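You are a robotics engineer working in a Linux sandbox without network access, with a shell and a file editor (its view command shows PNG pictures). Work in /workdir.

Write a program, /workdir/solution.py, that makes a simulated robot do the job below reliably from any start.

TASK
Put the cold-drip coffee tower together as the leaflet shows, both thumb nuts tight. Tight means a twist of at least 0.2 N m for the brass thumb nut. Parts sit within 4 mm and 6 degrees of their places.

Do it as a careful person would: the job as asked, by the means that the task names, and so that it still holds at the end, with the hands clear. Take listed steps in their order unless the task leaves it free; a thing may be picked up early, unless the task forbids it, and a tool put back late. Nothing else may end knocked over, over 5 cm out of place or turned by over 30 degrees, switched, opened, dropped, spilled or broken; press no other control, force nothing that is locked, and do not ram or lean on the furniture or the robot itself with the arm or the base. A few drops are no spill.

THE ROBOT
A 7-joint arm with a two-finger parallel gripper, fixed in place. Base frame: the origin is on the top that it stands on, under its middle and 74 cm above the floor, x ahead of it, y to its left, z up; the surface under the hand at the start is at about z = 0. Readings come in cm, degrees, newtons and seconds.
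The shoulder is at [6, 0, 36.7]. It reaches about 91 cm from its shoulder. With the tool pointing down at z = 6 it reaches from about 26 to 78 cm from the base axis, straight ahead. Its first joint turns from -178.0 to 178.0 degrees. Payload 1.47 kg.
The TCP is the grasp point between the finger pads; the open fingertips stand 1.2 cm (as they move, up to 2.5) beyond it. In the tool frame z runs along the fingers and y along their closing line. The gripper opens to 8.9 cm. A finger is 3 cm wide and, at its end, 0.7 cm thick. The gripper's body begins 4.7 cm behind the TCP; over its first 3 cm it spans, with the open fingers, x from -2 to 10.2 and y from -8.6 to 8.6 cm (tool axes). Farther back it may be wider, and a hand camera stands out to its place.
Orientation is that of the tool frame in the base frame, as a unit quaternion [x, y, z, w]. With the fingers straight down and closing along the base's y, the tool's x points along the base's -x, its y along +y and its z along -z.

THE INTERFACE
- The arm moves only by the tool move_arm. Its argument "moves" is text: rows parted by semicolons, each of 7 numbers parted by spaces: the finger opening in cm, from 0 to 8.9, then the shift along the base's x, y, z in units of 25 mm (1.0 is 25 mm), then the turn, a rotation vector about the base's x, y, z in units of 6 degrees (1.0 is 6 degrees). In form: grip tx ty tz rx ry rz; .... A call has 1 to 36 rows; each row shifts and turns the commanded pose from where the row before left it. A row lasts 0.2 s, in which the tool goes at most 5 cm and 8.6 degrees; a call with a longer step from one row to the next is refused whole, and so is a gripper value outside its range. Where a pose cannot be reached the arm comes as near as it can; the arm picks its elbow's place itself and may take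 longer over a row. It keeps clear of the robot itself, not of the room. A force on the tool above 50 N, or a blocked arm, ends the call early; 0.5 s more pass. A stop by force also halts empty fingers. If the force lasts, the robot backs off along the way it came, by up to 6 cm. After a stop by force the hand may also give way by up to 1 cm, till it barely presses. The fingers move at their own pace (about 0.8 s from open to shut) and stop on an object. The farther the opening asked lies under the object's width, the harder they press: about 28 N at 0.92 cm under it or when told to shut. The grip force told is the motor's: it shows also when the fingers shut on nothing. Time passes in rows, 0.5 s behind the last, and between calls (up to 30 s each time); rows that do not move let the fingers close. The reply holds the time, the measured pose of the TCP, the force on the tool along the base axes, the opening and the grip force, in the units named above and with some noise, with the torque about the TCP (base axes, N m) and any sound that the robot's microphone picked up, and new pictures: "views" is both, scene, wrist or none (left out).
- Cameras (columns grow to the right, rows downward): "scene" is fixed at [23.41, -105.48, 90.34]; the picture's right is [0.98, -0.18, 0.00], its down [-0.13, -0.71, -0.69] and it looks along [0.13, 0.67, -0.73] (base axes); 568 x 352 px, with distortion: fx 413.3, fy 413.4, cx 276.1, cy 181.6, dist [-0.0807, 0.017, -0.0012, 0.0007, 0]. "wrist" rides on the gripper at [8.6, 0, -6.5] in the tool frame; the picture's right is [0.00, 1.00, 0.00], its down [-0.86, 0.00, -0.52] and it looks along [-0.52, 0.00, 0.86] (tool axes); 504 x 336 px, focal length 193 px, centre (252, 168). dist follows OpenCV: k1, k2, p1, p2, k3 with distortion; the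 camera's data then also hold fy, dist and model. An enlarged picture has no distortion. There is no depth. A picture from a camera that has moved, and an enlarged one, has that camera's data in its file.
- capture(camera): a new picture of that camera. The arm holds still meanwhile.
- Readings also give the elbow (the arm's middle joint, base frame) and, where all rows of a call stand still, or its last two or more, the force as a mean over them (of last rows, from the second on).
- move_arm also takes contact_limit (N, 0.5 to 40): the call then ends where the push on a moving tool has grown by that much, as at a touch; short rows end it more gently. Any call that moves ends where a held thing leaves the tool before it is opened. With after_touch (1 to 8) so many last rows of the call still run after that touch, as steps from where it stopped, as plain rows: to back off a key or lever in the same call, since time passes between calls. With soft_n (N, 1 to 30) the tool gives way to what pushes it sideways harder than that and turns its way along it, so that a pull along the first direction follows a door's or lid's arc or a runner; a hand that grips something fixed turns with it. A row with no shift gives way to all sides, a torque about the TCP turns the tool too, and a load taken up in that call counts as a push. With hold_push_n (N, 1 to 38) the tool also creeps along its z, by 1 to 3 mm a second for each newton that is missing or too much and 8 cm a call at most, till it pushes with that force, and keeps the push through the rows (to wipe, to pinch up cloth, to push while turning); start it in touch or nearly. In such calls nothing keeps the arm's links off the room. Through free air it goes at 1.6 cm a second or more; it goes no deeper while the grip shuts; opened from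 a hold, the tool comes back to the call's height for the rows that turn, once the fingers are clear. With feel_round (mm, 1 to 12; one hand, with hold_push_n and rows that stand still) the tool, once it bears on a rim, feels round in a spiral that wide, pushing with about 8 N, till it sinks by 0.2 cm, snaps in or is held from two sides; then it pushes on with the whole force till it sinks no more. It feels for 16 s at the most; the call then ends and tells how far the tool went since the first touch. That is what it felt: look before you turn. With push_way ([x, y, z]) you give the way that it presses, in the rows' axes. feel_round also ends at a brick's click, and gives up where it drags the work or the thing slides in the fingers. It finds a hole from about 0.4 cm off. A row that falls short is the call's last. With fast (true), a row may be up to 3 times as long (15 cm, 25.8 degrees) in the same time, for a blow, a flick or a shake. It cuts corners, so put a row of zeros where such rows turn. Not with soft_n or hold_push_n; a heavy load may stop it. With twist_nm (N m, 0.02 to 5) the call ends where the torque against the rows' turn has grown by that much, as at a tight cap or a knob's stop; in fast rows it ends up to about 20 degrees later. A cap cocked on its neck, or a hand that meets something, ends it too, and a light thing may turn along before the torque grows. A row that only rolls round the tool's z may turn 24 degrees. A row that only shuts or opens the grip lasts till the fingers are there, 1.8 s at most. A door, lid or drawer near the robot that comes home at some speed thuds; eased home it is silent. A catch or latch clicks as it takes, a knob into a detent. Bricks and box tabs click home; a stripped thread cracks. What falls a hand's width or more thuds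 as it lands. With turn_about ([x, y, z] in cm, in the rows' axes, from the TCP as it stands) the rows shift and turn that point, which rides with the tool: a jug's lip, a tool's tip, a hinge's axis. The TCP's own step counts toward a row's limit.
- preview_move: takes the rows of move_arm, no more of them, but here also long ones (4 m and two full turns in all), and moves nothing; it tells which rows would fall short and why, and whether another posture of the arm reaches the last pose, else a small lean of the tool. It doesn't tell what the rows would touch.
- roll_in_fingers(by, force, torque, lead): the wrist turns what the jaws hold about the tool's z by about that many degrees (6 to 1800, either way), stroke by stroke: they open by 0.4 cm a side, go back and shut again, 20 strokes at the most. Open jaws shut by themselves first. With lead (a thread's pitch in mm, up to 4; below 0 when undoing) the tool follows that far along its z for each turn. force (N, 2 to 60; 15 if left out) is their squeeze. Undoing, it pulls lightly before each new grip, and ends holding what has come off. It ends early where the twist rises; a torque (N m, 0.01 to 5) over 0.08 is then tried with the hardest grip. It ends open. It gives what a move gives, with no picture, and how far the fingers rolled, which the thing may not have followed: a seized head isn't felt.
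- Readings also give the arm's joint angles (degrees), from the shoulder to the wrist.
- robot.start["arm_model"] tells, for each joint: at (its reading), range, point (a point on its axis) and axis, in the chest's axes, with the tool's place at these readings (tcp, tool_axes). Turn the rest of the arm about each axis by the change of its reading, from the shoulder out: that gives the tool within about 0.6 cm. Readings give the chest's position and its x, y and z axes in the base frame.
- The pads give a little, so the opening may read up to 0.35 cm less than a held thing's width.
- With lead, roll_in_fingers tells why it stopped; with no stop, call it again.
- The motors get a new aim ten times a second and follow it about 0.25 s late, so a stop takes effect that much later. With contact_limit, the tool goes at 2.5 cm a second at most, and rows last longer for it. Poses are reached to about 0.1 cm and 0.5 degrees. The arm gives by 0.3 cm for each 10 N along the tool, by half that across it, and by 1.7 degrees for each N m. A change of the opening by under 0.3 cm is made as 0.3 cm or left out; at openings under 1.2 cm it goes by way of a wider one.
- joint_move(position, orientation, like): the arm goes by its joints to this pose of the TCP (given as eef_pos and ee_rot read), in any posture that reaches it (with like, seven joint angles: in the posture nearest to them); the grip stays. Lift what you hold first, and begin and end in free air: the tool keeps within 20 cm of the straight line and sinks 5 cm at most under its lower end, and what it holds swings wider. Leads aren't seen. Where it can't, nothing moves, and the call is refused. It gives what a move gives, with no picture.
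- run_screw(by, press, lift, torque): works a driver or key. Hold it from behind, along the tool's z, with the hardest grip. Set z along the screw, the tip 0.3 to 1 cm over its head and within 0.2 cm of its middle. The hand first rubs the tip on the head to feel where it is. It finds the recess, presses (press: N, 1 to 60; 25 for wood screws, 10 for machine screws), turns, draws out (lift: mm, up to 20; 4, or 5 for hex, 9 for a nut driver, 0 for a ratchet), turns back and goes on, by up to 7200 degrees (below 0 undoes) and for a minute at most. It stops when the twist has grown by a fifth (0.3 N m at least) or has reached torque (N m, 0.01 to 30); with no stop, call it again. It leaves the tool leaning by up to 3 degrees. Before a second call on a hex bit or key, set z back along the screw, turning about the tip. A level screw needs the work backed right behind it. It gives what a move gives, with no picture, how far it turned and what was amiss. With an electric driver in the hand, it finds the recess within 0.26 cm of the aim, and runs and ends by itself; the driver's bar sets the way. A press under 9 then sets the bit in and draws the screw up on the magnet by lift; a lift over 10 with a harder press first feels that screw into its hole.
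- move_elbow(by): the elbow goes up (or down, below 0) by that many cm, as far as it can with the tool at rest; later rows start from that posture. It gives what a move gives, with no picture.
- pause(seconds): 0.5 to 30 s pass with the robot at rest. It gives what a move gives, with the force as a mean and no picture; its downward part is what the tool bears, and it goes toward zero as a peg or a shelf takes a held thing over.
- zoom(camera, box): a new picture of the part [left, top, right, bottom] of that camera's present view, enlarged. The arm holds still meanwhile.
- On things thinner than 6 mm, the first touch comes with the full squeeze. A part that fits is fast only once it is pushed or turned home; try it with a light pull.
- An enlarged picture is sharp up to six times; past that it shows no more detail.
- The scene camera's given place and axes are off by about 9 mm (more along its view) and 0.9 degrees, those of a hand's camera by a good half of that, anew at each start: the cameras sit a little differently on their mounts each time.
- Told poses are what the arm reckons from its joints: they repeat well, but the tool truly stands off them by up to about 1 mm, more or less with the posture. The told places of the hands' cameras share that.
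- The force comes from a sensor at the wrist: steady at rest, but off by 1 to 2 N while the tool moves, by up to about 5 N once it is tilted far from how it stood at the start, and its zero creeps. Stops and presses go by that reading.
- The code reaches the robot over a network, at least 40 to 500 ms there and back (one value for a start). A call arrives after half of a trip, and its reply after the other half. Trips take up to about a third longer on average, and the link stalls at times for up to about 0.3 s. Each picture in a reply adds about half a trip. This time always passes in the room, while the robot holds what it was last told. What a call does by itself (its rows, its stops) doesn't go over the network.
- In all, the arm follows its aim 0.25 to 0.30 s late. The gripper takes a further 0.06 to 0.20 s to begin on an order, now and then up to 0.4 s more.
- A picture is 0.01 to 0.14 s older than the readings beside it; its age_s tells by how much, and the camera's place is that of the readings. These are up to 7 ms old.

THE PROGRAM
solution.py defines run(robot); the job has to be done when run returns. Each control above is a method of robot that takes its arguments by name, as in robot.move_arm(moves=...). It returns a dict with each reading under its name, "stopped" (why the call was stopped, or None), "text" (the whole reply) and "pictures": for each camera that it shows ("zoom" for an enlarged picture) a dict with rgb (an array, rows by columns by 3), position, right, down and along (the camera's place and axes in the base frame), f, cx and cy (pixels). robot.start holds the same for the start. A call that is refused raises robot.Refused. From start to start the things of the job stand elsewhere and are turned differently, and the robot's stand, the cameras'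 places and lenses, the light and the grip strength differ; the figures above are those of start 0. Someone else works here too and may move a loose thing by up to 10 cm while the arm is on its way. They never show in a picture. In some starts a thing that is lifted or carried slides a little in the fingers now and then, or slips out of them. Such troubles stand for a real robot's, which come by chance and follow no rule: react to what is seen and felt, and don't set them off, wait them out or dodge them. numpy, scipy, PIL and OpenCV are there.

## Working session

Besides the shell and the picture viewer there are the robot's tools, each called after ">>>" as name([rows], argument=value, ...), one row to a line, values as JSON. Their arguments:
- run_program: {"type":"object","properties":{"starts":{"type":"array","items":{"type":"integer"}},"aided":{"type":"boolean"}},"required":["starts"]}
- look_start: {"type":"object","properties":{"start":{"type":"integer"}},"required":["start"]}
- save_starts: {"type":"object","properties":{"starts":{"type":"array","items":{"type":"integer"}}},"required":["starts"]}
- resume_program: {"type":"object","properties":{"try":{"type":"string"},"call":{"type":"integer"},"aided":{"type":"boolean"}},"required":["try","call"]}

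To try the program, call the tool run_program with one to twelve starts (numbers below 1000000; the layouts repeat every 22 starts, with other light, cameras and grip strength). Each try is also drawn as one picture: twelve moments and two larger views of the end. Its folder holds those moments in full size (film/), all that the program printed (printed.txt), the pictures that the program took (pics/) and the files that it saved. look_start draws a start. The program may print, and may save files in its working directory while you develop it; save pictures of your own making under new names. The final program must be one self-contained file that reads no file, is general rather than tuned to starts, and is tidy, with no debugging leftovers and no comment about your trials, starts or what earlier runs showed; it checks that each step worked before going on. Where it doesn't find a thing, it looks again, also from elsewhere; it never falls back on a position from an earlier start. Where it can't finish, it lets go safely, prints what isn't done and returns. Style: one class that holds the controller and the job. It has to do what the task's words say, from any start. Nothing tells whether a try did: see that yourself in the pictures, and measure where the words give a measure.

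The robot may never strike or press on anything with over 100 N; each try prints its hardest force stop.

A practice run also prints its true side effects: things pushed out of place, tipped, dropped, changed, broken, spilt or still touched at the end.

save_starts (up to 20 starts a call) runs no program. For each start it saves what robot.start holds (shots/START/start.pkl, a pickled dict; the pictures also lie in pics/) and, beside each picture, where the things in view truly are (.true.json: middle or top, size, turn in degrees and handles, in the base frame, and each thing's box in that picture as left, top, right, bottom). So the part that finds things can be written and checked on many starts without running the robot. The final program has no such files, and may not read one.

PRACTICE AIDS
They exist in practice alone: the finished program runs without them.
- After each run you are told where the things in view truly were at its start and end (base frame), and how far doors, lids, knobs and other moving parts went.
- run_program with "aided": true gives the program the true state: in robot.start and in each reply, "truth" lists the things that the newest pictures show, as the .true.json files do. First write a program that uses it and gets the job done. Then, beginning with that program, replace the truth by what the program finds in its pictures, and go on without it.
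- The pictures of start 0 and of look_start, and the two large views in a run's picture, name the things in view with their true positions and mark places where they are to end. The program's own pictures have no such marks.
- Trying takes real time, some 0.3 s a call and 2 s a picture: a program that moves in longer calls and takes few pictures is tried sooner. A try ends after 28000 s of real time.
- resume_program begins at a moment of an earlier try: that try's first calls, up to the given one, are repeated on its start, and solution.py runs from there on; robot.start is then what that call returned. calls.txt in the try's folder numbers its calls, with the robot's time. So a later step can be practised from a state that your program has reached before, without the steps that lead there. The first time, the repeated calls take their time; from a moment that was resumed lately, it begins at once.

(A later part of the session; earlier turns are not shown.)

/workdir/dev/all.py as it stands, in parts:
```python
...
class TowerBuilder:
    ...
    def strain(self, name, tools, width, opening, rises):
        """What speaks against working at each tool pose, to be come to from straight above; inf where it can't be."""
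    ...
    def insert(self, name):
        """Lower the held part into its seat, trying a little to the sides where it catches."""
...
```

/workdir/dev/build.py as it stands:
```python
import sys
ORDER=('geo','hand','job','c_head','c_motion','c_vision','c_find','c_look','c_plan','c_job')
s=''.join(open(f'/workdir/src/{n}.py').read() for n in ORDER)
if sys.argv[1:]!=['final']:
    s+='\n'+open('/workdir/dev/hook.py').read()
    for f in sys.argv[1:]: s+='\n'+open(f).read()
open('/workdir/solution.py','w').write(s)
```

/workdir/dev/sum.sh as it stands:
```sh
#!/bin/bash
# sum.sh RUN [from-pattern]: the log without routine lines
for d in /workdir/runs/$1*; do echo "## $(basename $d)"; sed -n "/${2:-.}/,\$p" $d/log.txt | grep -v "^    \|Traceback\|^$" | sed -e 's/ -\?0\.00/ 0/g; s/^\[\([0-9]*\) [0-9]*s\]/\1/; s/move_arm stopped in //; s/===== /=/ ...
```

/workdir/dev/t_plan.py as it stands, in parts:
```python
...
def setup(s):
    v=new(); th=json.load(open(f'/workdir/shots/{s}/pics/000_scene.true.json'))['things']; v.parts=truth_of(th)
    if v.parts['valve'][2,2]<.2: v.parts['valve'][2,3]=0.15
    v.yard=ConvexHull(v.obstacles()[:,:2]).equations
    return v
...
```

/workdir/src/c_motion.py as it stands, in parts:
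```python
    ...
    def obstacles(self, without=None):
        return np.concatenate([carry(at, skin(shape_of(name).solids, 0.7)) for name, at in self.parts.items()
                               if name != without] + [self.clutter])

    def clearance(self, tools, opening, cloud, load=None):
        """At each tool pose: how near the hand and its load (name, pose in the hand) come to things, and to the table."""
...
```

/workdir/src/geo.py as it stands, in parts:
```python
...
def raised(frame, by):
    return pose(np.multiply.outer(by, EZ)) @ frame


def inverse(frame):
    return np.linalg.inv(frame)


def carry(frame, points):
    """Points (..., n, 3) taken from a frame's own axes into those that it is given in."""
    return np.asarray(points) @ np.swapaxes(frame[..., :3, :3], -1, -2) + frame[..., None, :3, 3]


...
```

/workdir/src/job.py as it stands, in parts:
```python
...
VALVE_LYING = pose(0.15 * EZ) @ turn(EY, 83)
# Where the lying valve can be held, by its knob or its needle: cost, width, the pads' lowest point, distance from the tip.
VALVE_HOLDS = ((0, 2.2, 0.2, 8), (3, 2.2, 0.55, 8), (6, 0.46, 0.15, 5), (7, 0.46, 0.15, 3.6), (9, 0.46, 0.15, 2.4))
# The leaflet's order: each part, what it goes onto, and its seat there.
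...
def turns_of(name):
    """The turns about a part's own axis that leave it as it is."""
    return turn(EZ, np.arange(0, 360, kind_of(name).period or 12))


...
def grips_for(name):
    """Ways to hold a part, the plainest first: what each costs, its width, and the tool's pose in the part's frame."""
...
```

```bash
cd /workdir && cat > dev/t_v13.py <<'E'
import sys; sys.path.insert(0,'/workdir/dev')
from t_plan import *
v=setup(13)
for n,T in v.parts.items(): print(n,T[:3,3].round(1),round(np.degrees(np.arctan2(T[1,0],T[0,0]))))
V=v.parts['valve']; print(carry(inverse(v.parts['holder'])@V,[[0,0,0],[0,0,2.4],[0,0,5],[0,0,7.9]]).round(2))
cloud=v.obstacles(without='valve')
for g in grips_for('valve'):
    tools=V@turns_of('valve')@g.pose
    h=np.minimum(*(v.clearance(tools,w,cloud[:0])[1] for w in (g.width,g.width+.9))); k=h.argmax()
    gap=[v.clearance(raised(tools[k:k+1],r),g.width+.9,cloud)[0][0] for r in (0,3.5,7)]
    if min(gap)>-.4: print(round(g.cost,1),g.width,(VALVE_LYING@g.pose)[:3,3].round(1),'h',h[k].round(2),np.round(gap,2),v.strain('valve',tools,g.width,g.width+.9,(0,3.5,7)).min().round(1))
E
python3 dev/t_v13.py; python3 -c "
import cv2
a=cv2.imread('/workdir/shots/13/pics/000_scene.png'); b=cv2.imread('/workdir/shots/13/pics/000_wrist.png')
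import numpy as np
cv2.imwrite('/workdir/v/a.png',np.hstack([a[:336],b]))"
```

```text
stand [ 41.2 -12.    0. ] 130
beaker [ 54.3 -32.7   0. ] 43
dark shelf [ 59.2 -25.3   0. ] 140
cup [58.9  5.1  0. ] -21
filter [ 71. -21.   0.] -3
pale shelf [25.4 12.4  0. ] 140
tank [36.  14.8  0. ] -11
lid [28.6 31.4  0. ] -24
valve [45.3 22.4  0.2] 139
nut 1 [28.4 -3.3  0. ] 6
nut 2 [43.  11.6  0. ] 28
holder [39.9 22.9  0. ] 139
[[-4.39 -3.11  0.15]
 [-2.01 -3.11  0.44]
 [ 0.57 -3.11  0.76]
 [ 3.45 -3.11  1.11]]
0.0 2.2 [ 8.5 -0.   3.1] h 0.2 [-0.26  0.56  3.44] inf
0.2 2.2 [ 8.7 -0.   3. ] h 0.2 [-0.26  0.48  3.34] inf
0.2 2.2 [ 8.4 -0.   3.2] h 0.2 [-0.26  0.55  3.59] inf
0.6 2.2 [ 8.8 -0.   2.8] h 0.2 [-0.26  0.28  3.25] inf
0.6 2.2 [ 8.5 -0.   3.1] h 0.2 [-0.26  0.49  3.78] inf
1.4 2.2 [ 8.3 -0.   2.9] h 0.2 [-0.26  0.17  3.62] inf
2.6 2.2 [ 8.  -0.   2.7] h 0.2 [-0.26 -0.26  3.23] inf
3.0 2.2 [ 8.5 -0.   3.5] h 0.55 [-0.26  0.79  3.75] inf
3.0 2.2 [8.  0.  2.7] h 0.2 [-0.26 -0.26  3.23] inf
3.2 2.2 [ 8.8 -0.   3.4] h 0.55 [-0.26  0.76  3.69] inf
3.2 2.2 [ 8.2 -0.   3.5] h 0.55 [-0.26  0.76  3.83] inf
3.5 2.2 [7.7 0.  2.9] h 0.2 [-0.26 -0.18  3.24] inf
3.5 2.2 [8.3 0.  2.9] h 0.2 [-0.26  0.17  3.62] inf
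3.6 2.2 [ 9.  -0.   3.2] h 0.55 [-0.26  0.63  3.63] inf
3.6 2.2 [ 8.1 -0.   3.4] h 0.55 [-0.26  0.67  3.96] inf
4.0 2.2 [7.5 0.  3.1] h 0.2 [-0.26 -0.2   3.24] inf
4.0 2.2 [7.7 0.  2.9] h 0.2 [-0.26 -0.18  3.24] inf
4.0 2.2 [8.5 0.  3.1] h 0.2 [-0.26  0.49  3.78] inf
4.4 2.2 [ 8.3 -0.   3.3] h 0.55 [-0.26  0.51  3.96] inf
4.5 2.2 [7.6 0.  3.2] h 0.2 [-0.26  0.24  3.26] inf
4.5 2.2 [8.4 0.  3.2] h 0.2 [-0.26  0.55  3.59] inf
5.6 2.2 [ 8. -0.  3.] h 0.55 [-0.26  0.08  3.58] inf
5.8 2.2 [7.5 0.  3.1] h 0.2 [-0.26 -0.2   3.24] inf
6.0 2.2 [8. 0. 3.] h 0.55 [-0.26  0.08  3.58] inf
6.2 0.46 [ 5.1 -0.   3.1] h 0.12 [-0.25 -0.22  3.13] inf
6.5 2.2 [7.7 0.  3.3] h 0.55 [-0.26  0.16  3.59] inf
6.5 2.2 [8.3 0.  3.3] h 0.55 [-0.26  0.51  3.96] inf
6.6 0.46 [ 6.  -0.   2.8] h 0.13 [-0.24 -0.14  3.14] inf
6.6 0.46 [4.9 0.  3. ] h 0.12 [-0.22 -0.18  3.12] inf
7.0 2.2 [7.9 0.  3.4] h 0.55 [-0.26  0.28  3.59] inf
7.0 2.2 [7.7 0.  3.3] h 0.55 [-0.26  0.16  3.59] inf
7.0 2.2 [8.1 0.  3.4] h 0.55 [-0.26  0.67  3.96] inf
7.2 0.46 [ 3.7 -0.   3.1] h 0.12 [-0.25 -0.22  3.12] inf
7.4 0.46 [ 5.1 -0.   2.8] h 0.11 [-0.22 -0.22  3.12] inf
7.5 2.2 [7.8 0.  3.5] h 0.55 [-0.26  0.59  3.64] inf
7.5 2.2 [8.2 0.  3.5] h 0.55 [-0.26  0.76  3.83] inf
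7.6 0.46 [3.5 0.  3. ] h 0.12 [-0.25 -0.21  3.12] inf
7.8 2.2 [7.6 0.  3.2] h 0.2 [-0.26  0.24  3.26] inf
8.0 2.2 [7.5 0.  3.5] h 0.55 [-0.32  0.72  3.68] inf
8.4 0.46 [ 3.7 -0.   2.8] h 0.11 [-0.22 -0.22  3.12] inf
8.6 0.46 [5.  0.  2.6] h 0.11 [-0.19 -0.22  3.11] inf
8.8 2.2 [7.9 0.  3.4] h 0.55 [-0.26  0.28  3.59] inf
9.0 0.46 [5.  0.  2.6] h 0.11 [-0.19 -0.22  3.11] inf
9.2 0.46 [ 2.5 -0.   3.1] h 0.12 [-0.25 -0.22  3.13] inf
9.5 0.46 [4.9 0.  2.8] h 0.11 [-0.22 -0.22  3.11] inf
9.5 0.46 [5.1 0.  2.8] h 0.11 [-0.22 -0.22  3.12] inf
9.6 0.46 [3.6 0.  2.6] h 0.11 [-0.19 -0.22  3.11] inf
9.6 0.46 [2.3 0.  3. ] h 0.12 [-0.22 -0.18  3.12] inf
10.0 0.46 [5.1 0.  3. ] h 0.12 [-0.22 -0.15  3.12] inf
10.0 0.46 [3.6 0.  2.6] h 0.11 [-0.19 -0.22  3.11] inf
10.0 0.46 [4.9 0.  2.8] h 0.11 [-0.22 -0.22  3.11] inf
10.0 0.46 [4.9 0.  3. ] h 0.12 [-0.22 -0.18  3.12] inf
10.4 0.46 [ 2.5 -0.   2.8] h 0.11 [-0.22 -0.22  3.12] inf
10.5 0.46 [4.9 0.  3.1] h 0.12 [-0.33 -0.17  3.13] inf
10.5 0.46 [3.5 0.  2.8] h 0.11 [-0.22 -0.22  3.12] inf
10.5 0.46 [3.7 0.  2.8] h 0.11 [-0.22 -0.22  3.12] inf
10.5 0.46 [5.1 0.  3.1] h 0.12 [-0.25 -0.22  3.13] inf
10.8 2.2 [7.8 0.  3.5] h 0.55 [-0.26  0.59  3.64] inf
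11.0 0.46 [3.7 0.  3. ] h 0.12 [-0.22 -0.2   3.12] inf
11.0 0.46 [3.5 0.  2.8] h 0.11 [-0.22 -0.22  3.12] inf
11.0 0.46 [3.5 0.  3. ] h 0.12 [-0.25 -0.21  3.12] inf
11.5 0.46 [3.7 0.  3.1] h 0.12 [-0.25 -0.22  3.12] inf
11.6 0.46 [2.4 0.  2.6] h 0.11 [-0.22 -0.22  3.11] inf
11.8 0.46 [ 5.1 -0.   3. ] h 0.12 [-0.22 -0.15  3.12] inf
12.0 0.46 [3.2 0.  3.1] h 0.12 [-0.39 -0.16  3.13] inf
12.0 0.46 [2.4 0.  2.6] h 0.11 [-0.22 -0.22  3.11] inf
12.5 0.46 [2.8 0.  3. ] h 0.13 [-0.26 -0.22  3.13] inf
12.5 0.46 [2.3 0.  2.8] h 0.11 [-0.22 -0.22  3.18] inf
12.5 0.46 [2.5 0.  2.8] h 0.11 [-0.22 -0.22  3.12] inf
12.8 0.46 [ 3.7 -0.   3. ] h 0.12 [-0.22 -0.2   3.12] inf
13.0 0.46 [2.6 0.  2.8] h 0.13 [-0.22 -0.22  3.14] inf
13.0 0.46 [2.5 0.  3. ] h 0.12 [-0.22 -0.15  3.12] inf
13.0 0.46 [2.3 0.  2.8] h 0.11 [-0.22 -0.22  3.18] inf
13.0 0.46 [2.3 0.  3. ] h 0.12 [-0.22 -0.18  3.12] inf
13.5 0.46 [2.3 0.  3.1] h 0.12 [-0.22 -0.17  3.13] inf
13.5 0.46 [2.5 0.  3.1] h 0.12 [-0.25 -0.22  3.13] inf
13.8 0.46 [4.9 0.  3.1] h 0.12 [-0.33 -0.17  3.13] inf
14.0 0.46 [2.  0.  3.1] h 0.12 [-0.22 -0.22  3.12] inf
14.5 0.46 [1.6 0.  3. ] h 0.13 [-0.22 -0.22  3.13] inf
14.8 0.46 [ 2.5 -0.   3. ] h 0.12 [-0.22 -0.15  3.12] inf
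15.0 0.46 [1.4 0.  2.8] h 0.13 [-0.22 -0.18  3.14] inf
16.8 0.46 [2.3 0.  3.1] h 0.12 [-0.22 -0.17  3.13] inf
```

View /workdir/v/a.png

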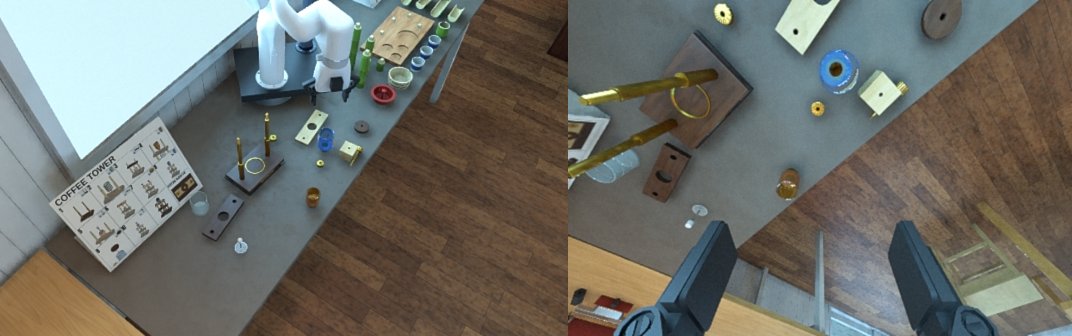

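```bash
cd /workdir && python3 - <<'E'
p='src/job.py'; s=open(p).read()
i=s.index("VALVE_HOLDS = "); j=s.index("\n",i)
s=s[:i]+"VALVE_HOLDS = ((0, 2.2, 0.2, 8), (3, 2.2, 0.55, 8), (2, 2.2, 0.2, 8.5), (4, 2.2, 0.2, 9), (6, 0.46, 0.15, 5),\n               (8, 0.46, 0.15, 3))"+s[j:]
open(p,'w').write(s)
E
python3 dev/t_plan.py 13 17; python3 dev/build.py
```

```text
start 13 7 5 s
  valve  10.4 pick [43 42 3 -20 -3 -83] w2.2 grip [-1.8 -0.0 9.8]
start 17 8 10 s
  beaker DETOUR(inf) 1.0 pick [77 -27 6 0 -20 1] w5.8 grip [-0.2 0.0 6.3]
  beaker  1.0 pick [53 -38 6 -0 0 -19] w5.8 grip [0.0 0.0 5.9]
  valve  15.2 pick [26 69 3 40 12 89] w2.2 grip [-2.4 0.0 7.9]
```

>>> run_program(starts=[6,12,13,0,3,17,7,9], aided=true)

```text
start 6: the program ran to its end; ended at 1104 s after 498 calls; force stops 0; side effects: none; picture: runs/024_start6/film.png
truly, at the start (base frame, cm): coffee tower stand middle [39.2, -6.0, 12.1], turned 135.0 degrees; clear beaker middle [55.1, -13.4, 3.4], turned -49.0 degrees; dark shelf middle [55.0, -33.2, 0.7], turned -54.0 degrees; amber grounds cup middle [66.0, -22.1, 3.7], turned -108.0 degrees; coffee filter middle [63.7, -6.8, 3.0], turned 19.0 degrees; pale shelf middle [25.9, 12.7, 0.7], turned 105.0 degrees; blue water tank middle [27.6, 32.2, 4.6], turned -47.0 degrees; wooden tank lid middle [16.0, 25.6, 1.0], turned -17.0 degrees; brass drip valve middle [25.6, -15.3, 0.7], turned 10.0 degrees; brass thumb nut middle [53.4, -0.3, 0.8], turned 18.0 degrees; brass thumb nut middle [36.9, 16.7, 0.8], turned -26.0 degrees; wooden valve holder middle [32.9, 23.0, 2.0], turned 140.0 degrees; tall bamboo post middle [-1.4, 37.5, 9.4], turned 140.0 degrees; red strainer middle [7.4, 44.2, 2.5], turned 135.0 degrees
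truly, at the end (base frame, cm): coffee tower stand middle [39.3, -6.0, 12.1], turned 135.0 degrees; clear beaker middle [39.3, -6.0, 5.8], turned -46.0 degrees; dark shelf middle [39.3, -6.0, 12.1], turned -45.0 degrees; amber grounds cup middle [39.4, -5.9, 13.9], turned -45.0 degrees; coffee filter middle [39.4, -5.8, 16.2], turned 69.0 degrees; pale shelf middle [39.4, -6.0, 22.1], turned 135.0 degrees; blue water tank middle [39.4, -6.0, 24.8], turned -56.0 degrees; wooden tank lid middle [39.5, -6.1, 29.7], turned 47.0 degrees; brass drip valve middle [39.4, -6.0, 27.8], turned -85.0 degrees; brass thumb nut middle [34.5, -1.2, 23.6], turned 73.0 degrees; brass thumb nut middle [44.1, -10.8, 23.6], turned -31.0 degrees
The tower is together and both nuts are tight.

start 12: the program ran to its end; ended at 1070 s after 577 calls; force stops 0; side effects: none; picture: runs/024_start12/film.png
truly, at the start (base frame, cm): coffee tower stand middle [10.4, -28.1, 12.1], turned 6.0 degrees; clear beaker middle [37.0, -28.5, 3.4], turned -97.0 degrees; dark shelf middle [14.5, -58.4, 0.7], turned 71.0 degrees; amber grounds cup middle [18.3, -42.6, 3.7], turned -176.0 degrees; coffee filter middle [27.8, -52.3, 3.0], turned 62.0 degrees; pale shelf middle [26.5, -21.4, 0.7], turned -91.0 degrees; blue water tank middle [31.0, -6.5, 4.6], turned -91.0 degrees; wooden tank lid middle [27.4, 10.2, 1.0], turned -151.0 degrees; brass drip valve middle [35.6, -14.7, 0.7], turned 70.0 degrees; brass thumb nut middle [34.3, -20.9, 0.8], turned -37.0 degrees; brass thumb nut middle [33.8, -40.5, 0.8], turned -78.0 degrees
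truly, at the end (base frame, cm): coffee tower stand middle [10.4, -27.9, 12.1], turned 7.0 degrees; clear beaker middle [10.4, -27.8, 5.8], turned -55.0 degrees; dark shelf middle [10.3, -28.0, 12.1], turned 6.0 degrees; amber grounds cup middle [10.3, -28.0, 13.9], turned -133.0 degrees; pale shelf middle [10.4, -28.0, 22.1], turned -174.0 degrees; blue water tank middle [10.4, -28.0, 24.8], turned -169.0 degrees; wooden tank lid middle [10.5, -28.1, 29.7], turned 96.0 degrees; brass drip valve middle [10.5, -28.0, 27.8], turned -148.0 degrees; brass thumb nut middle [3.6, -28.7, 23.6], turned -120.0 degrees; brass thumb nut middle [17.2, -27.2, 23.6], turned -15.0 degrees
Trying again: the arm was stopped on its way.
The tower is together and both nuts are tight.

start 13: the program ran to its end; ended at 17 s after 8 calls; force stops 1, the hardest at 55 N; side effects: none; picture: runs/024_start13/film.png
truly, at the start (base frame, cm): coffee tower stand middle [41.2, -12.0, 12.1], turned 130.0 degrees; clear beaker middle [54.3, -32.7, 3.4], turned 43.0 degrees; dark shelf middle [59.2, -25.3, 0.7], turned 140.0 degrees; amber grounds cup middle [58.9, 5.1, 3.7], turned -21.0 degrees; coffee filter middle [71.0, -21.0, 3.0], turned -3.0 degrees; pale shelf middle [25.4, 12.4, 0.7], turned 140.0 degrees; blue water tank middle [36.0, 14.8, 4.6], turned -11.0 degrees; wooden tank lid middle [28.6, 31.4, 1.0], turned -24.0 degrees; brass drip valve middle [42.0, 25.2, 0.8], turned -131.0 degrees; brass thumb nut middle [28.4, -3.3, 0.8], turned 6.0 degrees; brass thumb nut middle [43.0, 11.6, 0.8], turned 28.0 degrees; wooden valve holder middle [39.9, 22.9, 2.0], turned 139.0 degrees
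truly, at the end (base frame, cm): coffee tower stand middle [41.2, -12.0, 12.1], turned 130.0 degrees; clear beaker middle [54.3, -32.7, 3.4], turned 43.0 degrees; dark shelf middle [59.2, -25.3, 0.7], turned 140.0 degrees; amber grounds cup middle [58.9, 5.1, 3.7], turned -21.0 degrees; coffee filter middle [71.0, -21.0, 3.0], turned -3.0 degrees; pale shelf middle [25.4, 12.4, 0.7], turned 140.0 degrees; blue water tank middle [36.0, 14.8, 4.6], turned -11.0 degrees; wooden tank lid middle [28.6, 31.4, 1.0], turned -24.0 degrees; brass drip valve middle [42.0, 25.2, 0.8], turned -131.0 degrees; brass thumb nut middle [28.4, -3.3, 0.8], turned 6.0 degrees; brass thumb nut middle [43.0, 11.6, 0.8], turned 28.0 degrees
Giving up: the arm was stopped on its way.
Not done: beaker, dark shelf, cup, filter, pale shelf, nut 1, nut 2, tank, lid, valve.

start 0: the program ran to its end; ended at 1296 s after 831 calls; force stops 0; side effects: none; picture: runs/024_start0/film.png
truly, at the start (base frame, cm): coffee tower stand middle [44.1, -34.7, 12.1], turned -40.0 degrees; clear beaker middle [20.6, -28.3, 3.4], turned -139.0 degrees; dark shelf middle [24.4, -8.8, 0.7], turned 6.0 degrees; amber grounds cup middle [26.2, -40.3, 3.7], turned 59.0 degrees; coffee filter middle [34.4, -43.2, 3.0], turned 123.0 degrees; pale shelf middle [64.7, -45.8, 0.7], turned -26.0 degrees; blue water tank middle [37.3, -53.7, 4.6], turned 146.0 degrees; wooden tank lid middle [54.1, -51.5, 1.0], turned -138.0 degrees; brass drip valve middle [58.2, -63.3, 0.7], turned 170.0 degrees; brass thumb nut middle [29.5, -47.0, 0.8], turned 146.0 degrees; brass thumb nut middle [57.7, -31.0, 0.8], turned 131.0 degrees; wooden valve holder middle [48.4, -61.9, 2.0], turned -40.0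 degrees
truly, at the end (base frame, cm): coffee tower stand middle [44.1, -34.7, 12.1], turned -40.0 degrees; clear beaker middle [43.8, -34.7, 5.8], turned -176.0 degrees; dark shelf middle [44.2, -34.7, 12.1], turned 139.0 degrees; amber grounds cup middle [44.2, -34.7, 13.9], turned 150.0 degrees; coffee filter middle [44.3, -34.7, 16.2], turned 133.0 degrees; pale shelf middle [44.1, -34.6, 22.1], turned -41.0 degrees; blue water tank middle [44.1, -34.7, 24.8], turned 165.0 degrees; wooden tank lid middle [44.2, -34.6, 29.7], turned -74.0 degrees; brass drip valve middle [50.1, -32.8, 3.1], turned -51.0 degrees; brass thumb nut middle [38.9, -30.3, 23.6], turned 75.0 degrees; brass thumb nut middle [49.3, -39.1, 23.6], turned 179.0 degrees
Trying again: the lid slipped out of the fingers.
Trying again: the valve does not go into its seat.
Trying again: the valve can't be set down as it is held.
Trying again: the valve can't be set down as it is held.
Trying again: the valve can't be set down as it is held.
Trying again: the valve can't be set down as it is held.
Trying again: the valve can't be set down as it is held.
Giving up: the valve could not be fitted.
Not done: valve.

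start 3: the program ran to its end; ended at 1552 s after 972 calls; force stops 0; side effects: none; picture: runs/024_start3/film.png
truly, at the start (base frame, cm): coffee tower stand middle [43.1, 20.4, 12.1], turned 81.0 degrees; clear beaker middle [36.7, 37.4, 3.4], turned 44.0 degrees; dark shelf middle [77.1, 24.2, 0.7], turned -155.0 degrees; amber grounds cup middle [81.0, 37.1, 3.7], turned 122.0 degrees; coffee filter middle [67.0, 37.1, 3.0], turned -89.0 degrees; pale shelf middle [22.5, 8.8, 0.7], turned -180.0 degrees; blue water tank middle [55.4, 40.6, 4.6], turned -72.0 degrees; wooden tank lid middle [25.7, 21.3, 1.0], turned -137.0 degrees; brass drip valve middle [26.9, 45.0, 2.7], turned 158.0 degrees; brass thumb nut middle [58.5, 22.0, 0.8], turned -96.0 degrees; brass thumb nut middle [64.3, 31.0, 0.8], turned 177.0 degrees; leaflet middle [70.7, -8.2, 13.3], turned -171.0 degrees
truly, at the end (base frame, cm): coffee tower stand middle [43.0, 20.4, 12.1], turned 81.0 degrees; clear beaker middle [43.0, 20.4, 5.8], turned 41.0 degrees; dark shelf middle [43.1, 20.4, 12.1], turned 81.0 degrees; amber grounds cup middle [43.0, 20.4, 13.9], turned 96.0 degrees; pale shelf middle [43.1, 20.4, 22.1], turned -99.0 degrees; blue water tank middle [43.1, 20.4, 24.8], turned -75.0 degrees; wooden tank lid middle [43.1, 20.3, 29.7], turned -151.0 degrees; brass drip valve middle [43.1, 20.2, 27.8], turned 48.0 degrees; brass thumb nut middle [44.1, 27.1, 23.6], turned -95.0 degrees; brass thumb nut middle [42.0, 13.7, 23.6], turned 62.0 degrees
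Trying again: the valve could not be picked up.
Trying again: the valve does not go into its seat.
The tower is together and both nuts are tight.

start 17: the program ran to its end; ended at 1104 s after 560 calls; force stops 0; side effects: none; picture: runs/024_start17/film.png
truly, at the start (base frame, cm): coffee tower stand middle [45.7, -14.9, 12.1], turned 107.0 degrees; clear beaker middle [74.3, -35.4, 3.4], turned -110.0 degrees; dark shelf middle [64.6, -31.9, 0.7], turned -133.0 degrees; amber grounds cup middle [58.9, -6.2, 3.7], turned 83.0 degrees; coffee filter middle [29.5, -26.9, 3.0], turned 82.0 degrees; pale shelf middle [20.5, -12.0, 0.7], turned 142.0 degrees; blue water tank middle [36.1, 5.2, 4.6], turned -45.0 degrees; wooden tank lid middle [23.0, 7.8, 1.0], turned 91.0 degrees; brass drip valve middle [18.4, 23.2, 0.7], turned -109.0 degrees; brass thumb nut middle [29.4, -2.2, 0.8], turned 175.0 degrees; brass thumb nut middle [50.4, 1.5, 0.8], turned 148.0 degrees; wooden valve holder middle [32.9, 15.9, 2.0], turned 140.0 degrees
truly, at the end (base frame, cm): coffee tower stand middle [45.7, -14.9, 12.1], turned 107.0 degrees; clear beaker middle [45.7, -14.9, 5.8], turned -111.0 degrees; dark shelf middle [45.7, -15.0, 12.1], turned 107.0 degrees; amber grounds cup middle [45.7, -15.0, 13.9], turned 70.0 degrees; coffee filter middle [45.7, -15.1, 16.2], turned 57.0 degrees; pale shelf middle [45.7, -14.9, 22.1], turned 107.0 degrees; blue water tank middle [45.8, -14.9, 24.8], turned -81.0 degrees; wooden tank lid middle [45.8, -14.8, 29.7], turned 54.0 degrees; brass drip valve middle [36.3, -29.7, 0.8], turned 72.0 degrees; brass thumb nut middle [43.7, -8.4, 23.6], turned 180.0 degrees; brass thumb nut middle [47.7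, -21.4, 23.6], turned 173.0 degrees
Trying again: there is no free way for the arm.
Trying again: there is no free way for the arm.
Trying again: there is no free way for the arm.
Trying again: there is no free way for the arm.
Trying again: there is no free way for the arm.
Trying again: there is no free way for the arm.
Giving up: the valve could not be fitted.
Not done: valve.

start 7: the program ran to its end; ended at 1000 s after 506 calls; force stops 0; side effects: none; picture: runs/024_start7/film.png
truly, at the start (base frame, cm): coffee tower stand middle [48.3, -17.4, 12.1], turned 131.0 degrees; clear beaker middle [40.0, -35.9, 3.4], turned 29.0 degrees; dark shelf middle [75.1, -32.3, 0.7], turned 20.0 degrees; amber grounds cup middle [67.8, -18.0, 3.7], turned 139.0 degrees; coffee filter middle [72.3, -10.5, 3.0], turned 173.0 degrees; pale shelf middle [36.2, 2.4, 0.7], turned 133.0 degrees; blue water tank middle [60.9, -7.4, 4.6], turned -110.0 degrees; wooden tank lid middle [52.2, 1.6, 1.0], turned -42.0 degrees; brass drip valve middle [30.2, 17.3, 0.7], turned 84.0 degrees; brass thumb nut middle [47.1, -31.7, 0.8], turned -83.0 degrees; brass thumb nut middle [32.4, -20.3, 0.8], turned 114.0 degrees; wooden valve holder middle [43.5, 12.4, 2.0], turned 140.0 degrees; red strainer middle [18.0, 33.6, 2.5], turned 135.0 degrees; tall bamboo post middle [9.2, 26.9, 9.4], turned 140.0 degrees
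truly, at the end (base frame, cm): coffee tower stand middle [48.2, -17.3, 12.1], turned 130.0 degrees; clear beaker middle [48.3, -17.3, 5.8], turned 47.0 degrees; dark shelf middle [48.3, -17.4, 12.1], turned 131.0 degrees; amber grounds cup middle [48.3, -17.4, 13.9], turned 137.0 degrees; pale shelf middle [48.3, -17.4, 22.1], turned 130.0 degrees; blue water tank middle [48.3, -17.4, 24.8], turned -124.0 degrees; wooden tank lid middle [48.3, -17.4, 29.7], turned -68.0 degrees; brass drip valve middle [48.4, -17.4, 27.8], turned -166.0 degrees; brass thumb nut middle [52.6, -22.5, 23.6], turned -176.0 degrees; brass thumb nut middle [43.8, -12.2, 23.6], turned 92.0 degrees
Trying again: the dark shelf slipped out of the fingers.
Trying again: the filter slipped out of the fingers.
The tower is together and both nuts are tight.

start 9: the program ran to its end; ended at 1079 s after 599 calls; force stops 0; side effects: none; picture: runs/024_start9/film.png
truly, at the start (base frame, cm): coffee tower stand middle [45.6, 26.0, 12.1], turned -176.0 degrees; clear beaker middle [84.6, 26.3, 3.4], turned -32.0 degrees; dark shelf middle [65.4, 20.4, 0.7], turned -53.0 degrees; amber grounds cup middle [72.5, 37.1, 3.7], turned 24.0 degrees; coffee filter middle [47.5, 40.2, 3.0], turned 13.0 degrees; pale shelf middle [22.9, 24.1, 0.7], turned 178.0 degrees; blue water tank middle [33.6, 44.7, 4.6], turned 3.0 degrees; wooden tank lid middle [10.4, 40.8, 1.0], turned 23.0 degrees; brass drip valve middle [26.3, 34.8, 0.7], turned 131.0 degrees; brass thumb nut middle [41.4, 14.1, 0.8], turned 41.0 degrees; brass thumb nut middle [50.5, 12.3, 0.8], turned -30.0 degrees; wooden valve holder middle [22.0, 39.5, 2.0], turned -175.0 degrees; red strainer middle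 [-11.0, 36.5, 2.5], turned 180.0 degrees; tall bamboo post middle [-12.5, 25.5, 9.4], turned -175.0 degrees
truly, at the end (base frame, cm): coffee tower stand middle [45.6, 26.0, 12.1], turned -176.0 degrees; clear beaker middle [45.7, 26.0, 5.8], turned -124.0 degrees; dark shelf middle [45.7, 26.0, 12.1], turned 3.0 degrees; amber grounds cup middle [45.7, 26.1, 13.9], turned 31.0 degrees; pale shelf middle [45.6, 26.1, 22.1], turned -177.0 degrees; blue water tank middle [45.6, 26.1, 24.8], turned -6.0 degrees; wooden tank lid middle [45.7, 26.1, 29.7], turned -10.0 degrees; brass drip valve middle [45.7, 26.1, 27.8], turned -12.0 degrees; brass thumb nut middle [52.4, 26.4, 23.6], turned 22.0 degrees
Trying again: the valve slipped out of the fingers.
The tower is together and both nuts are tight.
```

```bash
cd /workdir; N=30 dev/sum.sh 024_start6; dev/sum.sh 024_start12; dev/sum.sh 024_start13; cut -c1-420 runs/024_start13/raw.txt | tail -5
```

```text
## 024_start6
52 survey lens [-0.32 -0.51 0.90 -0.16 -0.25 0.10] missing set() clutter 240
52=beaker 
67 take beaker True F28.4
86=darkshelf 
140 insert tries 4
142=cup 193=filter 228=paleshelf 
247 REFUSED joint_move [116 -1 -67 157 11 41 110] from [152 15 -100 171 21 19 106]
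279=nut1 1000.0 950.0 233.0T 45.0 323=nut2 
375 insert tries 4
910.0 720.0 543.0T 45.0 388=tank 421=lid 
443 inspect tank True q0.70 [-0.00 0 0]
455=valve 
498 END ['beaker', 'dark shelf', 'cup', 'filter', 'pale shelf', 'nut 1', 'nut 2', 'tank', 'lid', 'valve'] t 1103.5
## 024_start12
52 survey lens [-0.22 -0.14 -0.93 -0.09 0.21 -0.10] missing set() clutter 474
52=beaker 
68 take beaker True F21.8
94=darkshelf 
119 REFUSED joint_move [-90 -38 13 150 -13 69 99] from [-93 -37 0 148 0 68 -102]
130=cup 169=filter 
192 inspect cup True q0.69 [0.01 -0.02 0]
205=paleshelf 254=nut1 
279   stopped: joint_move the arm was blocked (arm near the robot's body) [4.88, -23.07, 32.03]
280   stopped: row 1: the arm was blocked (arm near the robot's body) [4.86, -23.05, 31.96]
280 TROUBLE the arm was stopped on its way [5 -23 32]
290   stopped: row 8: touch [12.43, -44.16, 2.82]
292 put_aside nut 1 at [45 -82 0]
346 insert tries 3
1000.0 1000.0 138.0T 45.0 359=nut2 
376 REFUSED joint_move [-85 -51 18 160 14 71 -1] from [-68 -12 6 142 7 50 56]
380 REFUSED joint_move [-85 -51 18 160 14 71 -1] from [-95 -45 12 142 15 91 -36]
385 REFUSED joint_move [-85 -51 18 160 14 71 -1] from [-91 -50 15 151 18 90 -10]
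387 reach FAILED [24 -65 30 -0 0 -13]
388 REFUSED joint_move [-85 -52 14 151 11 81 0] from [-89 -47 10 144 27 89 -35]
389 REFUSED joint_move [-85 -52 14 151 11 81 0] from [-89 -47 10 144 27 89 -35]
438 insert tries 3
1000.0 1000.0 132.0T 45.0 454=tank 488=lid 
507 REFUSED joint_move [-10 -5 12 149 -55 21 -22] from [-39 15 28 158 -129 -17 34]
508 REFUSED joint_move [-11 -6 13 146 -55 24 -21] from [-39 15 28 158 -129 -17 34]
511 REFUSED joint_move [18 -3 -18 156 -25 12 -60] from [14 18 -29 172 -70 -34 -42]
513 reach FAILED [25 -91 36 18 -9 62]
514 REFUSED joint_move [16 -15 -9 156 -24 17 -67] from [13 5 -16 172 -59 -21 -45]
515 REFUSED joint_move [16 -15 -9 153 -24 20 -66] from [13 5 -16 172 -59 -21 -45]
527 REFUSED joint_move [-93 -49 -2 156 19 65 -71] from [-105 -52 -3 146 17 82 -79]
538=valve 
577 END ['beaker', 'dark shelf', 'cup', 'filter', 'pale shelf', 'nut 1', 'nut 2', 'tank', 'lid', 'valve'] t 1069.5
## 024_start13
5   stopped: joint_move the force on the tool passed its limit at 55 N (the readings are from  [17.22, -36.42, 38.4]
6 TROUBLE the arm was stopped on its way [17 -36 40]
8 END [] t 17.1
4 joint_move {'position': [38.492843920825884, -19.883511458231958, 39.167494221088106], 'like': [-19.806078530561315, -23.662017448127934, -10.349999999999998, 130.28020911632308, -3.6000000000000036, 67.83180842614354, 3.3500000000000076], 'orientation': [0.9611087300503254, -0.27227885265008434, 0.0460248491249892, 0.003993580301727715]} {'time': 12.2, 'eef_pos': [38.44, -19.93, 39.14], 'contact_force': [0.0, 0.3,
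5 joint_move {'position': [11.608783096243526, -37.583793088398465, 38.000000376398134], 'like': [-81.51215706112264, -27.024034896255863, 3.820235411643142e-15, 136.66041823264618, -7.206780088249771e-15, 60.36361685228708, 1.5118671983380937e-14], 'orientation': [0.7546132287631507, -0.6503558654826387, 0.0660201016114737, 0.05689876440830088]} {'time': 14.1, 'eef_pos': [17.22, -36.42, 38.4], 'contact_force': [5.3,
6 move_arm {'moves': '2 rows  8.9000 0.0000 0.0000 0.4000 0.0000 0.0000 0.0000'} {'time': 15.1, 'eef_pos': [17.28, -36.32, 40.26], 'contact_force': [3.2, 6.0, -2.6], 'moment': [-0.37, 0.0, -0.43], 'gripper_width': 8.79, 'gripper_force': 0.1, 'joint angles': [-71.6, -27.3, 0.0, 133.2, -2.2, 64.2, 3.8]} 
7 joint_move {'position': [17.23799984076012, -36.38999938032674, 46.358000139135605], 'like': [-71.47883890385638, -26.850028190101284, 0.2186201570727915, 122.88202479374795, -2.780805444261563, 74.03635226723314, 3.740627284730656], 'orientation': [0.7928612900626255, -0.6027225459437631, 0.05821174911521386, 0.06861413554250305]} {'time': 16.1, 'eef_pos': [17.13, -36.35, 46.26], 'contact_force': [1.0, 1.8, -0.8],
8 pause {'seconds': 0.5} {'time': 17.1, 'eef_pos': [17.15, -36.36, 46.29], 'contact_force': [1.0, 3.1, -0.6], 'moment': [-0.19, 0.02, -0.23], 'gripper_width': 8.88, 'gripper_force': 0.0, 'joint angles': [-71.1, -27.3, -0.1, 123.4, -3.1, 73.5, 4.2]} 
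```

```bash
cd /workdir && N=50 dev/sum.sh 024_start0; N=50 dev/sum.sh 024_start3
```

```text
## 024_start0
52 survey lens [-0.05 0.33 0.49 0.28 0.02 0.25] missing set() clutter 182
52 choose_grasp valve cost inf 2s 
52 choose_grasp valve cost 21.7 2s pick [79 -47 3 -47 -37 -52] w2.2 grip [-1.5 -0.0 10.1]
52 choose_grasp valve cost 21.7 2s pick [79 -47 3 -47 -37 -52] w2.2 grip [-1.5 -0.0 10.1]
76 REFUSED joint_move [-94 16 25 161 -71 -75 3] from [-118 -20 44 163 -89 -69 37]
86 put_aside valve at [44 -22 0]
86=beaker 
104 take beaker True F27.8
112 measure_held q0.81 [0.06 0 0.32 0 0.43 0] w5.68
123=darkshelf 
157 measure_held q0.88 [-0.07 0.01 0.33 0 2.42 0] w5.6
170 review dark shelf True q0.69 [0.06 -0.02 0 -0.04 -0.26 -0.20]
170=cup 205=filter 
225 inspect cup True q0.68 [0.04 0 0]
238=paleshelf 270=nut1 
293 measure_held q0.90 [0.09 0.01 0.12 0 1.01 0] w2.59
1000.0 990.0 181.0T 45.0 318=nut2 1000.0 950.0 204.0T 45.0 361=tank 394=lid 
406 inspect lid False q0.07 [0.00 0 0] TRUTH-ERR [-7.8 5.4 0.0] tilt 0
407 take lid False F0.1
413 inspect lid False q0.04 [0.00 0 0] TRUTH-ERR [-7.8 5.4 0.0] tilt 0
427 relocate lid [62.01 -56.75 0]
427 take lid False F0.1
444   stopped: joint_move the held thing left the tool [58.12, -42.92, 34.28]
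444   SOUND thud
444 TROUBLE the lid slipped out of the fingers [58 -43 34]
456 relocate lid [60.35 -43.20 0]
478 inspect tank True q0.65 [0.04 -0.01 0]
490=valve 
500 inspect valve False q0.22 [0.00 0 0] TRUTH-ERR [-4.3 -0.1 -0.1] tilt 0
517 relocate valve [50.82 -16.61 0.15]
517 take valve False F0.1
532 inspect valve True q0.64 [0.03 0.19 0.75]
538 REFUSED joint_move [-36 -15 0 149 -33 -2 -6] from [-60 19 19 140 -79 -28 28]
539 REFUSED joint_move [-35 -3 3 137 -25 5 -13] from [-60 19 19 140 -79 -28 28]
540 REFUSED joint_move [-35 -3 3 137 -25 5 -13] from [-60 19 19 140 -79 -28 28]
541 reach FAILED [49 -45 43 -27 19 52]
542 REFUSED joint_move [-37 -3 4 135 -25 7 -13] from [-60 19 19 140 -79 -28 28]
543 REFUSED joint_move [-37 -3 4 135 -25 7 -13] from [-60 19 19 140 -79 -28 28]
544 REFUSED joint_move [-37 -3 4 135 -25 7 -13] from [-60 19 19 140 -79 -28 28]
546 reach FAILED [49 -45 49 -27 19 52]
548 REFUSED joint_move [-22 -1 -10 140 -13 -7 -40] from [-40 24 -1 144 -56 -41 -8]
549 REFUSED joint_move [-22 -1 -10 140 -13 -7 -40] from [-40 24 -1 144 -56 -41 -8]
550 REFUSED joint_move [-22 -1 -10 140 -13 -7 -40] from [-40 24 -1 144 -56 -41 -8]
551 reach FAILED [46 -32 43 -23 25 39]
552 REFUSED joint_move [-24 -1 -9 139 -13 -5 -40] from [-40 24 -1 144 -56 -41 -8]
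553 REFUSED joint_move [-24 -1 -9 139 -13 -5 -40] from [-40 24 -1 144 -56 -41 -8]
554 REFUSED joint_move [-24 -1 -9 139 -13 -5 -40] from [-40 24 -1 144 -56 -41 -8]
562 measure_held q0.50 [0.03 0.10 0.10 0 -0.14 0] w2.16 TRUTH-ERR [0.3 0.0 0.3] tilt -3
566 measure_held q0.66 [0.11 -0.02 0.20 0 -0.28 0] w2.16 TRUTH-ERR [0.4 -0.0 0.1] tilt -3
569 measure_held q0.66 [0.09 -0.01 0 0 0.50 0] w2.16 TRUTH-ERR [0.4 -0.0 0.0] tilt -3
## 024_start3
51 survey lens [-0.21 0.19 -0.20 0.07 0.30 0.51] missing set() clutter 248
51=beaker 
67 take beaker True F28.1
86=darkshelf 
86 choose_grasp dark shelf cost 7.5 7s pick [69 18 3 4 -40 6] w5.6 grip [-6.8 0.0 2.9]
150 insert tries 5
152=cup 
152 choose_grasp cup cost 7.1 0s pick [83 26 7 -2 -50 -2] w5.0 grip [-0.4 0.0 7.1]
200=filter 240=paleshelf 286=nut1 
298 inspect nut 1 False q0.18 [0.00 0 0] TRUTH-ERR [5.9 1.8 0.0] tilt 0
299 take nut 1 False F0.1
304 inspect nut 1 False q0.08 [0.00 0 0] TRUTH-ERR [5.9 1.8 0.0] tilt 0
317 relocate nut 1 [58.41 29.59 0]
317 take nut 1 False F0.0
1000.0 960.0 208.0T 45.0 363=nut2 1000.0 950.0 208.0T 45.0 406=tank 442=lid 
463 inspect tank True q0.70 [-0.01 -0.01 0]
479=valve 
485 inspect valve False q0.34 [0.00 0 0] TRUTH-ERR [32.5 -49.0 0.3] tilt 5
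498 relocate valve [51.07 -1.18 0.15]
498 take valve False F0.0
504 inspect valve False q0.21 [0.00 0 0] TRUTH-ERR [27.7 -46.9 -0.1] tilt 12
517 relocate valve [51.58 -2.28 0.15]
517 take valve False F0.1
523 inspect valve False q0.27 [0.00 0 0] TRUTH-ERR [27.8 -47.3 0.5] tilt 3
548 relocate valve [51.31 -2.24 0.15]
548 take valve False F0.0
554 inspect valve False q0.28 [0.00 0 0] TRUTH-ERR [27.6 -47.3 0.4] tilt 4
567 relocate valve [51.50 -1.23 0.15]
567 take valve False F0.1
573 inspect valve False q0.20 [0.00 0 0] TRUTH-ERR [27.8 -46.9 0.3] tilt 5
586 relocate valve [51.58 -2.26 0.15]
586 take valve False F0.0
591 inspect valve False q0.27 [0.00 0 0] TRUTH-ERR [27.8 -47.3 0.5] tilt 3
616 relocate valve [51.19 -1.29 0.15]
616 take valve False F0.1
622 inspect valve False q0.26 [0.00 0 0] TRUTH-ERR [27.5 -46.9 0.3] tilt 7
635 relocate valve [51.77 -2.25 0.15]
635 take valve False F0.0
641 inspect valve False q0.30 [0.00 0 0] TRUTH-ERR [27.9 -47.3 0.6] tilt 1
666 relocate valve [51.07 -2.30 0.15]
666 take valve False F0.0
673 inspect valve False q0.08 [0.00 0 0] TRUTH-ERR [27.4 -47.4 0.4] tilt 5
686 relocate valve [26.76 38.07 0.15]
686 take valve False F0.0
694 inspect valve False q0.44 [0.00 0 0] TRUTH-ERR [0.2 -2.8 -1.2] tilt 29
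707 relocate valve [26.96 48.08 0.15]
707 take valve False F0.0
707 TROUBLE the valve could not be picked up [31 33 34]
712 inspect valve True q0.74 [-0.12 0.15 0.13] TRUTH-ERR [-0.1 0.3 0.7] tilt -1
717 inspect valve True q0.57 [0.01 0.09 0.35] TRUTH-ERR [-0.1 0.4 0.7] tilt -2
```

```bash
cd /workdir && N=14 dev/sum.sh 024_start17 "= valve"; N=22 dev/sum.sh 024_start7 | tail -20; N=14 dev/sum.sh 024_start9 "= valve"; dev/sum.sh 024_start0 "^.8[0-2]" | head -8;  N=24 dev/sum.sh 024_start3 "^.717"
```

```text
## 024_start17
507=valve 
507 choose_grasp valve cost 13.1 3s pick [27 69 3 43 10 87] w2.2 grip [-2.1 0.0 7.8]
507 choose_grasp valve cost 10.0 3s pick [27 69 3 43 10 87] w2.2 grip [-2.1 0.0 7.8]
535 REFUSED joint_move [11 59 -17 73 -74 154 108] from [-4 18 -9 96 -37 118 54]
537 REFUSED joint_move [7 63 -10 69 -73 157 114] from [-19 18 9 96 -39 121 57]
539 REFUSED joint_move [11 59 -17 73 -74 154 108] from [-18 17 8 91 -41 126 53]
542 reach FAILED [44 -18 33 -83 94 -139]
542 TROUBLE there is no free way for the arm [37 -22 44]
544 reach FAILED [39 -44 4 -1 -42 -1]
544 TROUBLE there is no free way for the arm [37 -22 44]
546 reach FAILED [39 -44 4 -1 -42 -1]
546 TROUBLE there is no free way for the arm [37 -22 44]
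548 reach FAILED [39 -44 4 -1 -42 -1]
548 TROUBLE there is no free way for the arm [37 -22 44]
67 take beaker True F27.5
84=darkshelf 
84 choose_grasp dark shelf cost 8.5 7s pick [72 -29 3 30 -26 49] w5.6 grip [-6.8 0.0 2.9]
100   stopped: row 8: the held thing left the tool [68.61, -34.6, 9.46]
100 TROUBLE the dark shelf slipped out of the fingers [69 -35 9]
112 relocate dark shelf [74.52 -32.56 0]
112 choose_grasp dark shelf cost 8.5 3s pick [71 -29 3 30 -26 49] w5.6 grip [-6.8 0.0 2.9]
134 measure_held q0.77 [-0.14 0 0.09 0 -1.11 0] w5.61
152=cup 187=filter 
206   stopped: joint_move the held thing left the tool [42.75, -14.79, 33.93]
206   SOUND thud, thud
206 TROUBLE the filter slipped out of the fingers [43 -15 34]
218 relocate filter [29.24 -26.85 0]
252=paleshelf 290=nut1 
314 measure_held q0.88 [-0.16 0 0.83 0 -1.02 0] w2.6
337 insert tries 3
1000.0 960.0 205.0T 45.0 350=nut2 1000.0 960.0 205.0T 45.0 397=tank 430=lid 
451 inspect tank True q0.68 [0.02 0.01 0]
464=valve 
506 END ['beaker', 'dark shelf', 'cup', 'filter', 'pale shelf', 'nut 1', 'nut 2', 'tank', 'lid', 'valve'] t 999.9
## 024_start9
493=valve 
510   stopped: joint_move the held thing left the tool [33.63, 32.66, 41.64]
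510   SOUND thud, thud
510 TROUBLE the valve slipped out of the fingers [34 33 42]
523 relocate valve [14.09 32.72 0.15]
523 choose_grasp valve cost inf 2s 
523 choose_grasp valve cost 12.1 2s pick [35 72 3 16 12 126] w0.46 grip [-2.5 0.0 3.3]
539 measure_held q0.72 [-0.02 -0.02 -0.01 0 -0.08 0] w0.6 TRUTH-ERR [0.1 -0.0 0.0] tilt -3
542 measure_held q0.77 [0.02 -0.03 0.01 0 0.01 0] w0.6 TRUTH-ERR [-0.1 0.0 0.0] tilt -3
544   stopped: row 7: touch [26.67, 26.92, 3.04]
546 put_aside valve at [37 52 0]
561 REFUSED joint_move [30 -3 34 145 50 20 -34] from [5 21 67 157 102 -24 -80]
562 REFUSED joint_move [30 -3 34 142 50 23 -34] from [5 21 67 157 102 -24 -80]
563 REFUSED joint_move [32 6 35 153 50 6 -37] from [5 21 67 157 102 -24 -80]
## 024_start0
800 measure_held q0.65 [0.12 0 -0.08 0 0.99 0] w2.16 TRUTH-ERR [1.2 0.1 0.0] tilt -4
804 measure_held q0.65 [0.11 0 -0.08 0 0.96 0] w2.16 TRUTH-ERR [1.2 0.1 -0.0] tilt -5
808 measure_held q0.66 [0.11 0.01 0.15 0 -0.35 0] w2.11 TRUTH-ERR [1.3 0.1 0.1] tilt -6
815 TROUBLE the valve does not go into its seat [45 -34 42]
815 insert tries 13
817 measure_held q0.66 [-0.20 0.01 0.16 0 -1.51 0] w2.11 TRUTH-ERR [1.2 0.1 0.0] tilt -5
817 TROUBLE the valve can't be set down as it is held [45 -34 42]
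## 024_start3
717 inspect valve True q0.57 [0.01 0.09 0.35] TRUTH-ERR [-0.1 0.4 0.7] tilt -2
720 measure_held q0.79 [-0.01 0.06 0 -0.68 -0.46 0.47] w2.12 TRUTH-ERR [-0.1 0.4 0.2] tilt 0
728 measure_held q0.81 [0.03 0.04 -0.02 0 0.09 0] w2.12 TRUTH-ERR [0.2 0.3 -0.0] tilt -1
736 measure_held q0.83 [0.19 0 -0.11 0 1.26 0] w2.12 TRUTH-ERR [0.3 0.3 0.0] tilt 1
748 align [0.28 0.19 -0.02 1.10 -2.00 0.15]
752 measure_held q0.81 [-0.09 0 0.06 0 -0.59 0] w2.12 TRUTH-ERR [0.7 0.6 -0.1] tilt -4
755 measure_held q0.78 [0.06 0 -0.04 0 0.49 0] w2.12 TRUTH-ERR [0.8 0.6 -0.1] tilt -7
758 measure_held q0.78 [0.04 0 -0.03 0 0.34 0] w2.12 TRUTH-ERR [0.8 0.6 -0.2] tilt -8
767 align [0.08 0.14 0 0.63 -0.98 0.03]
771 measure_held q0.76 [-0.15 0 0.11 0 -1.05 0] w2.12 TRUTH-ERR [0.9 0.7 -0.2] tilt -10
774 measure_held q0.76 [-0.07 0 0.06 0 -0.47 0] w2.12 TRUTH-ERR [0.9 0.6 -0.3] tilt -10
778 measure_held q0.76 [0.00 0 0 0 0.04 0] w2.12 TRUTH-ERR [0.9 0.6 -0.3] tilt -10
829 align [-0.16 -0.09 0.03 -0.81 0.99 0.08]
833 measure_held q0.80 [0.10 0 -0.07 0 0.69 0] w2.12 TRUTH-ERR [0.7 0.5 -0.2] tilt -7
836 measure_held q0.80 [0.04 0 -0.03 0 0.31 0] w2.12 TRUTH-ERR [0.7 0.5 -0.2] tilt -8
839 measure_held q0.82 [-0.00 0 0 0 -0.03 0] w2.12 TRUTH-ERR [0.7 0.5 -0.2] tilt -8
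867 align [0.02 0.15 -0.01 0.40 -0.25 0.01]
871 measure_held q0.75 [0.04 0 -0.03 0 0.31 0] w2.12 TRUTH-ERR [0.8 0.6 -0.2] tilt -8
874 measure_held q0.74 [0.16 0 -0.12 0 1.22 0] w2.12 TRUTH-ERR [0.9 0.6 -0.2] tilt -9
877 measure_held q0.72 [0.15 0 -0.12 0 1.17 0] w2.12 TRUTH-ERR [1.0 0.7 -0.3] tilt -10
886 align [0.17 0.15 -0.05 0.61 -0.97 -0.08]
890 measure_held q0.75 [-0.13 0 0.11 0 -0.95 0] w2.12 TRUTH-ERR [1.1 0.8 -0.4] tilt -13
893 measure_held q0.74 [0.04 0 -0.03 0 0.34 0] w2.12 TRUTH-ERR [1.0 0.8 -0.4] tilt -12
897 measure_held q0.75 [0.02 0 -0.02 0 0.22 0] w2.12 TRUTH-ERR [1.1 0.7 -0.4] tilt -12
```

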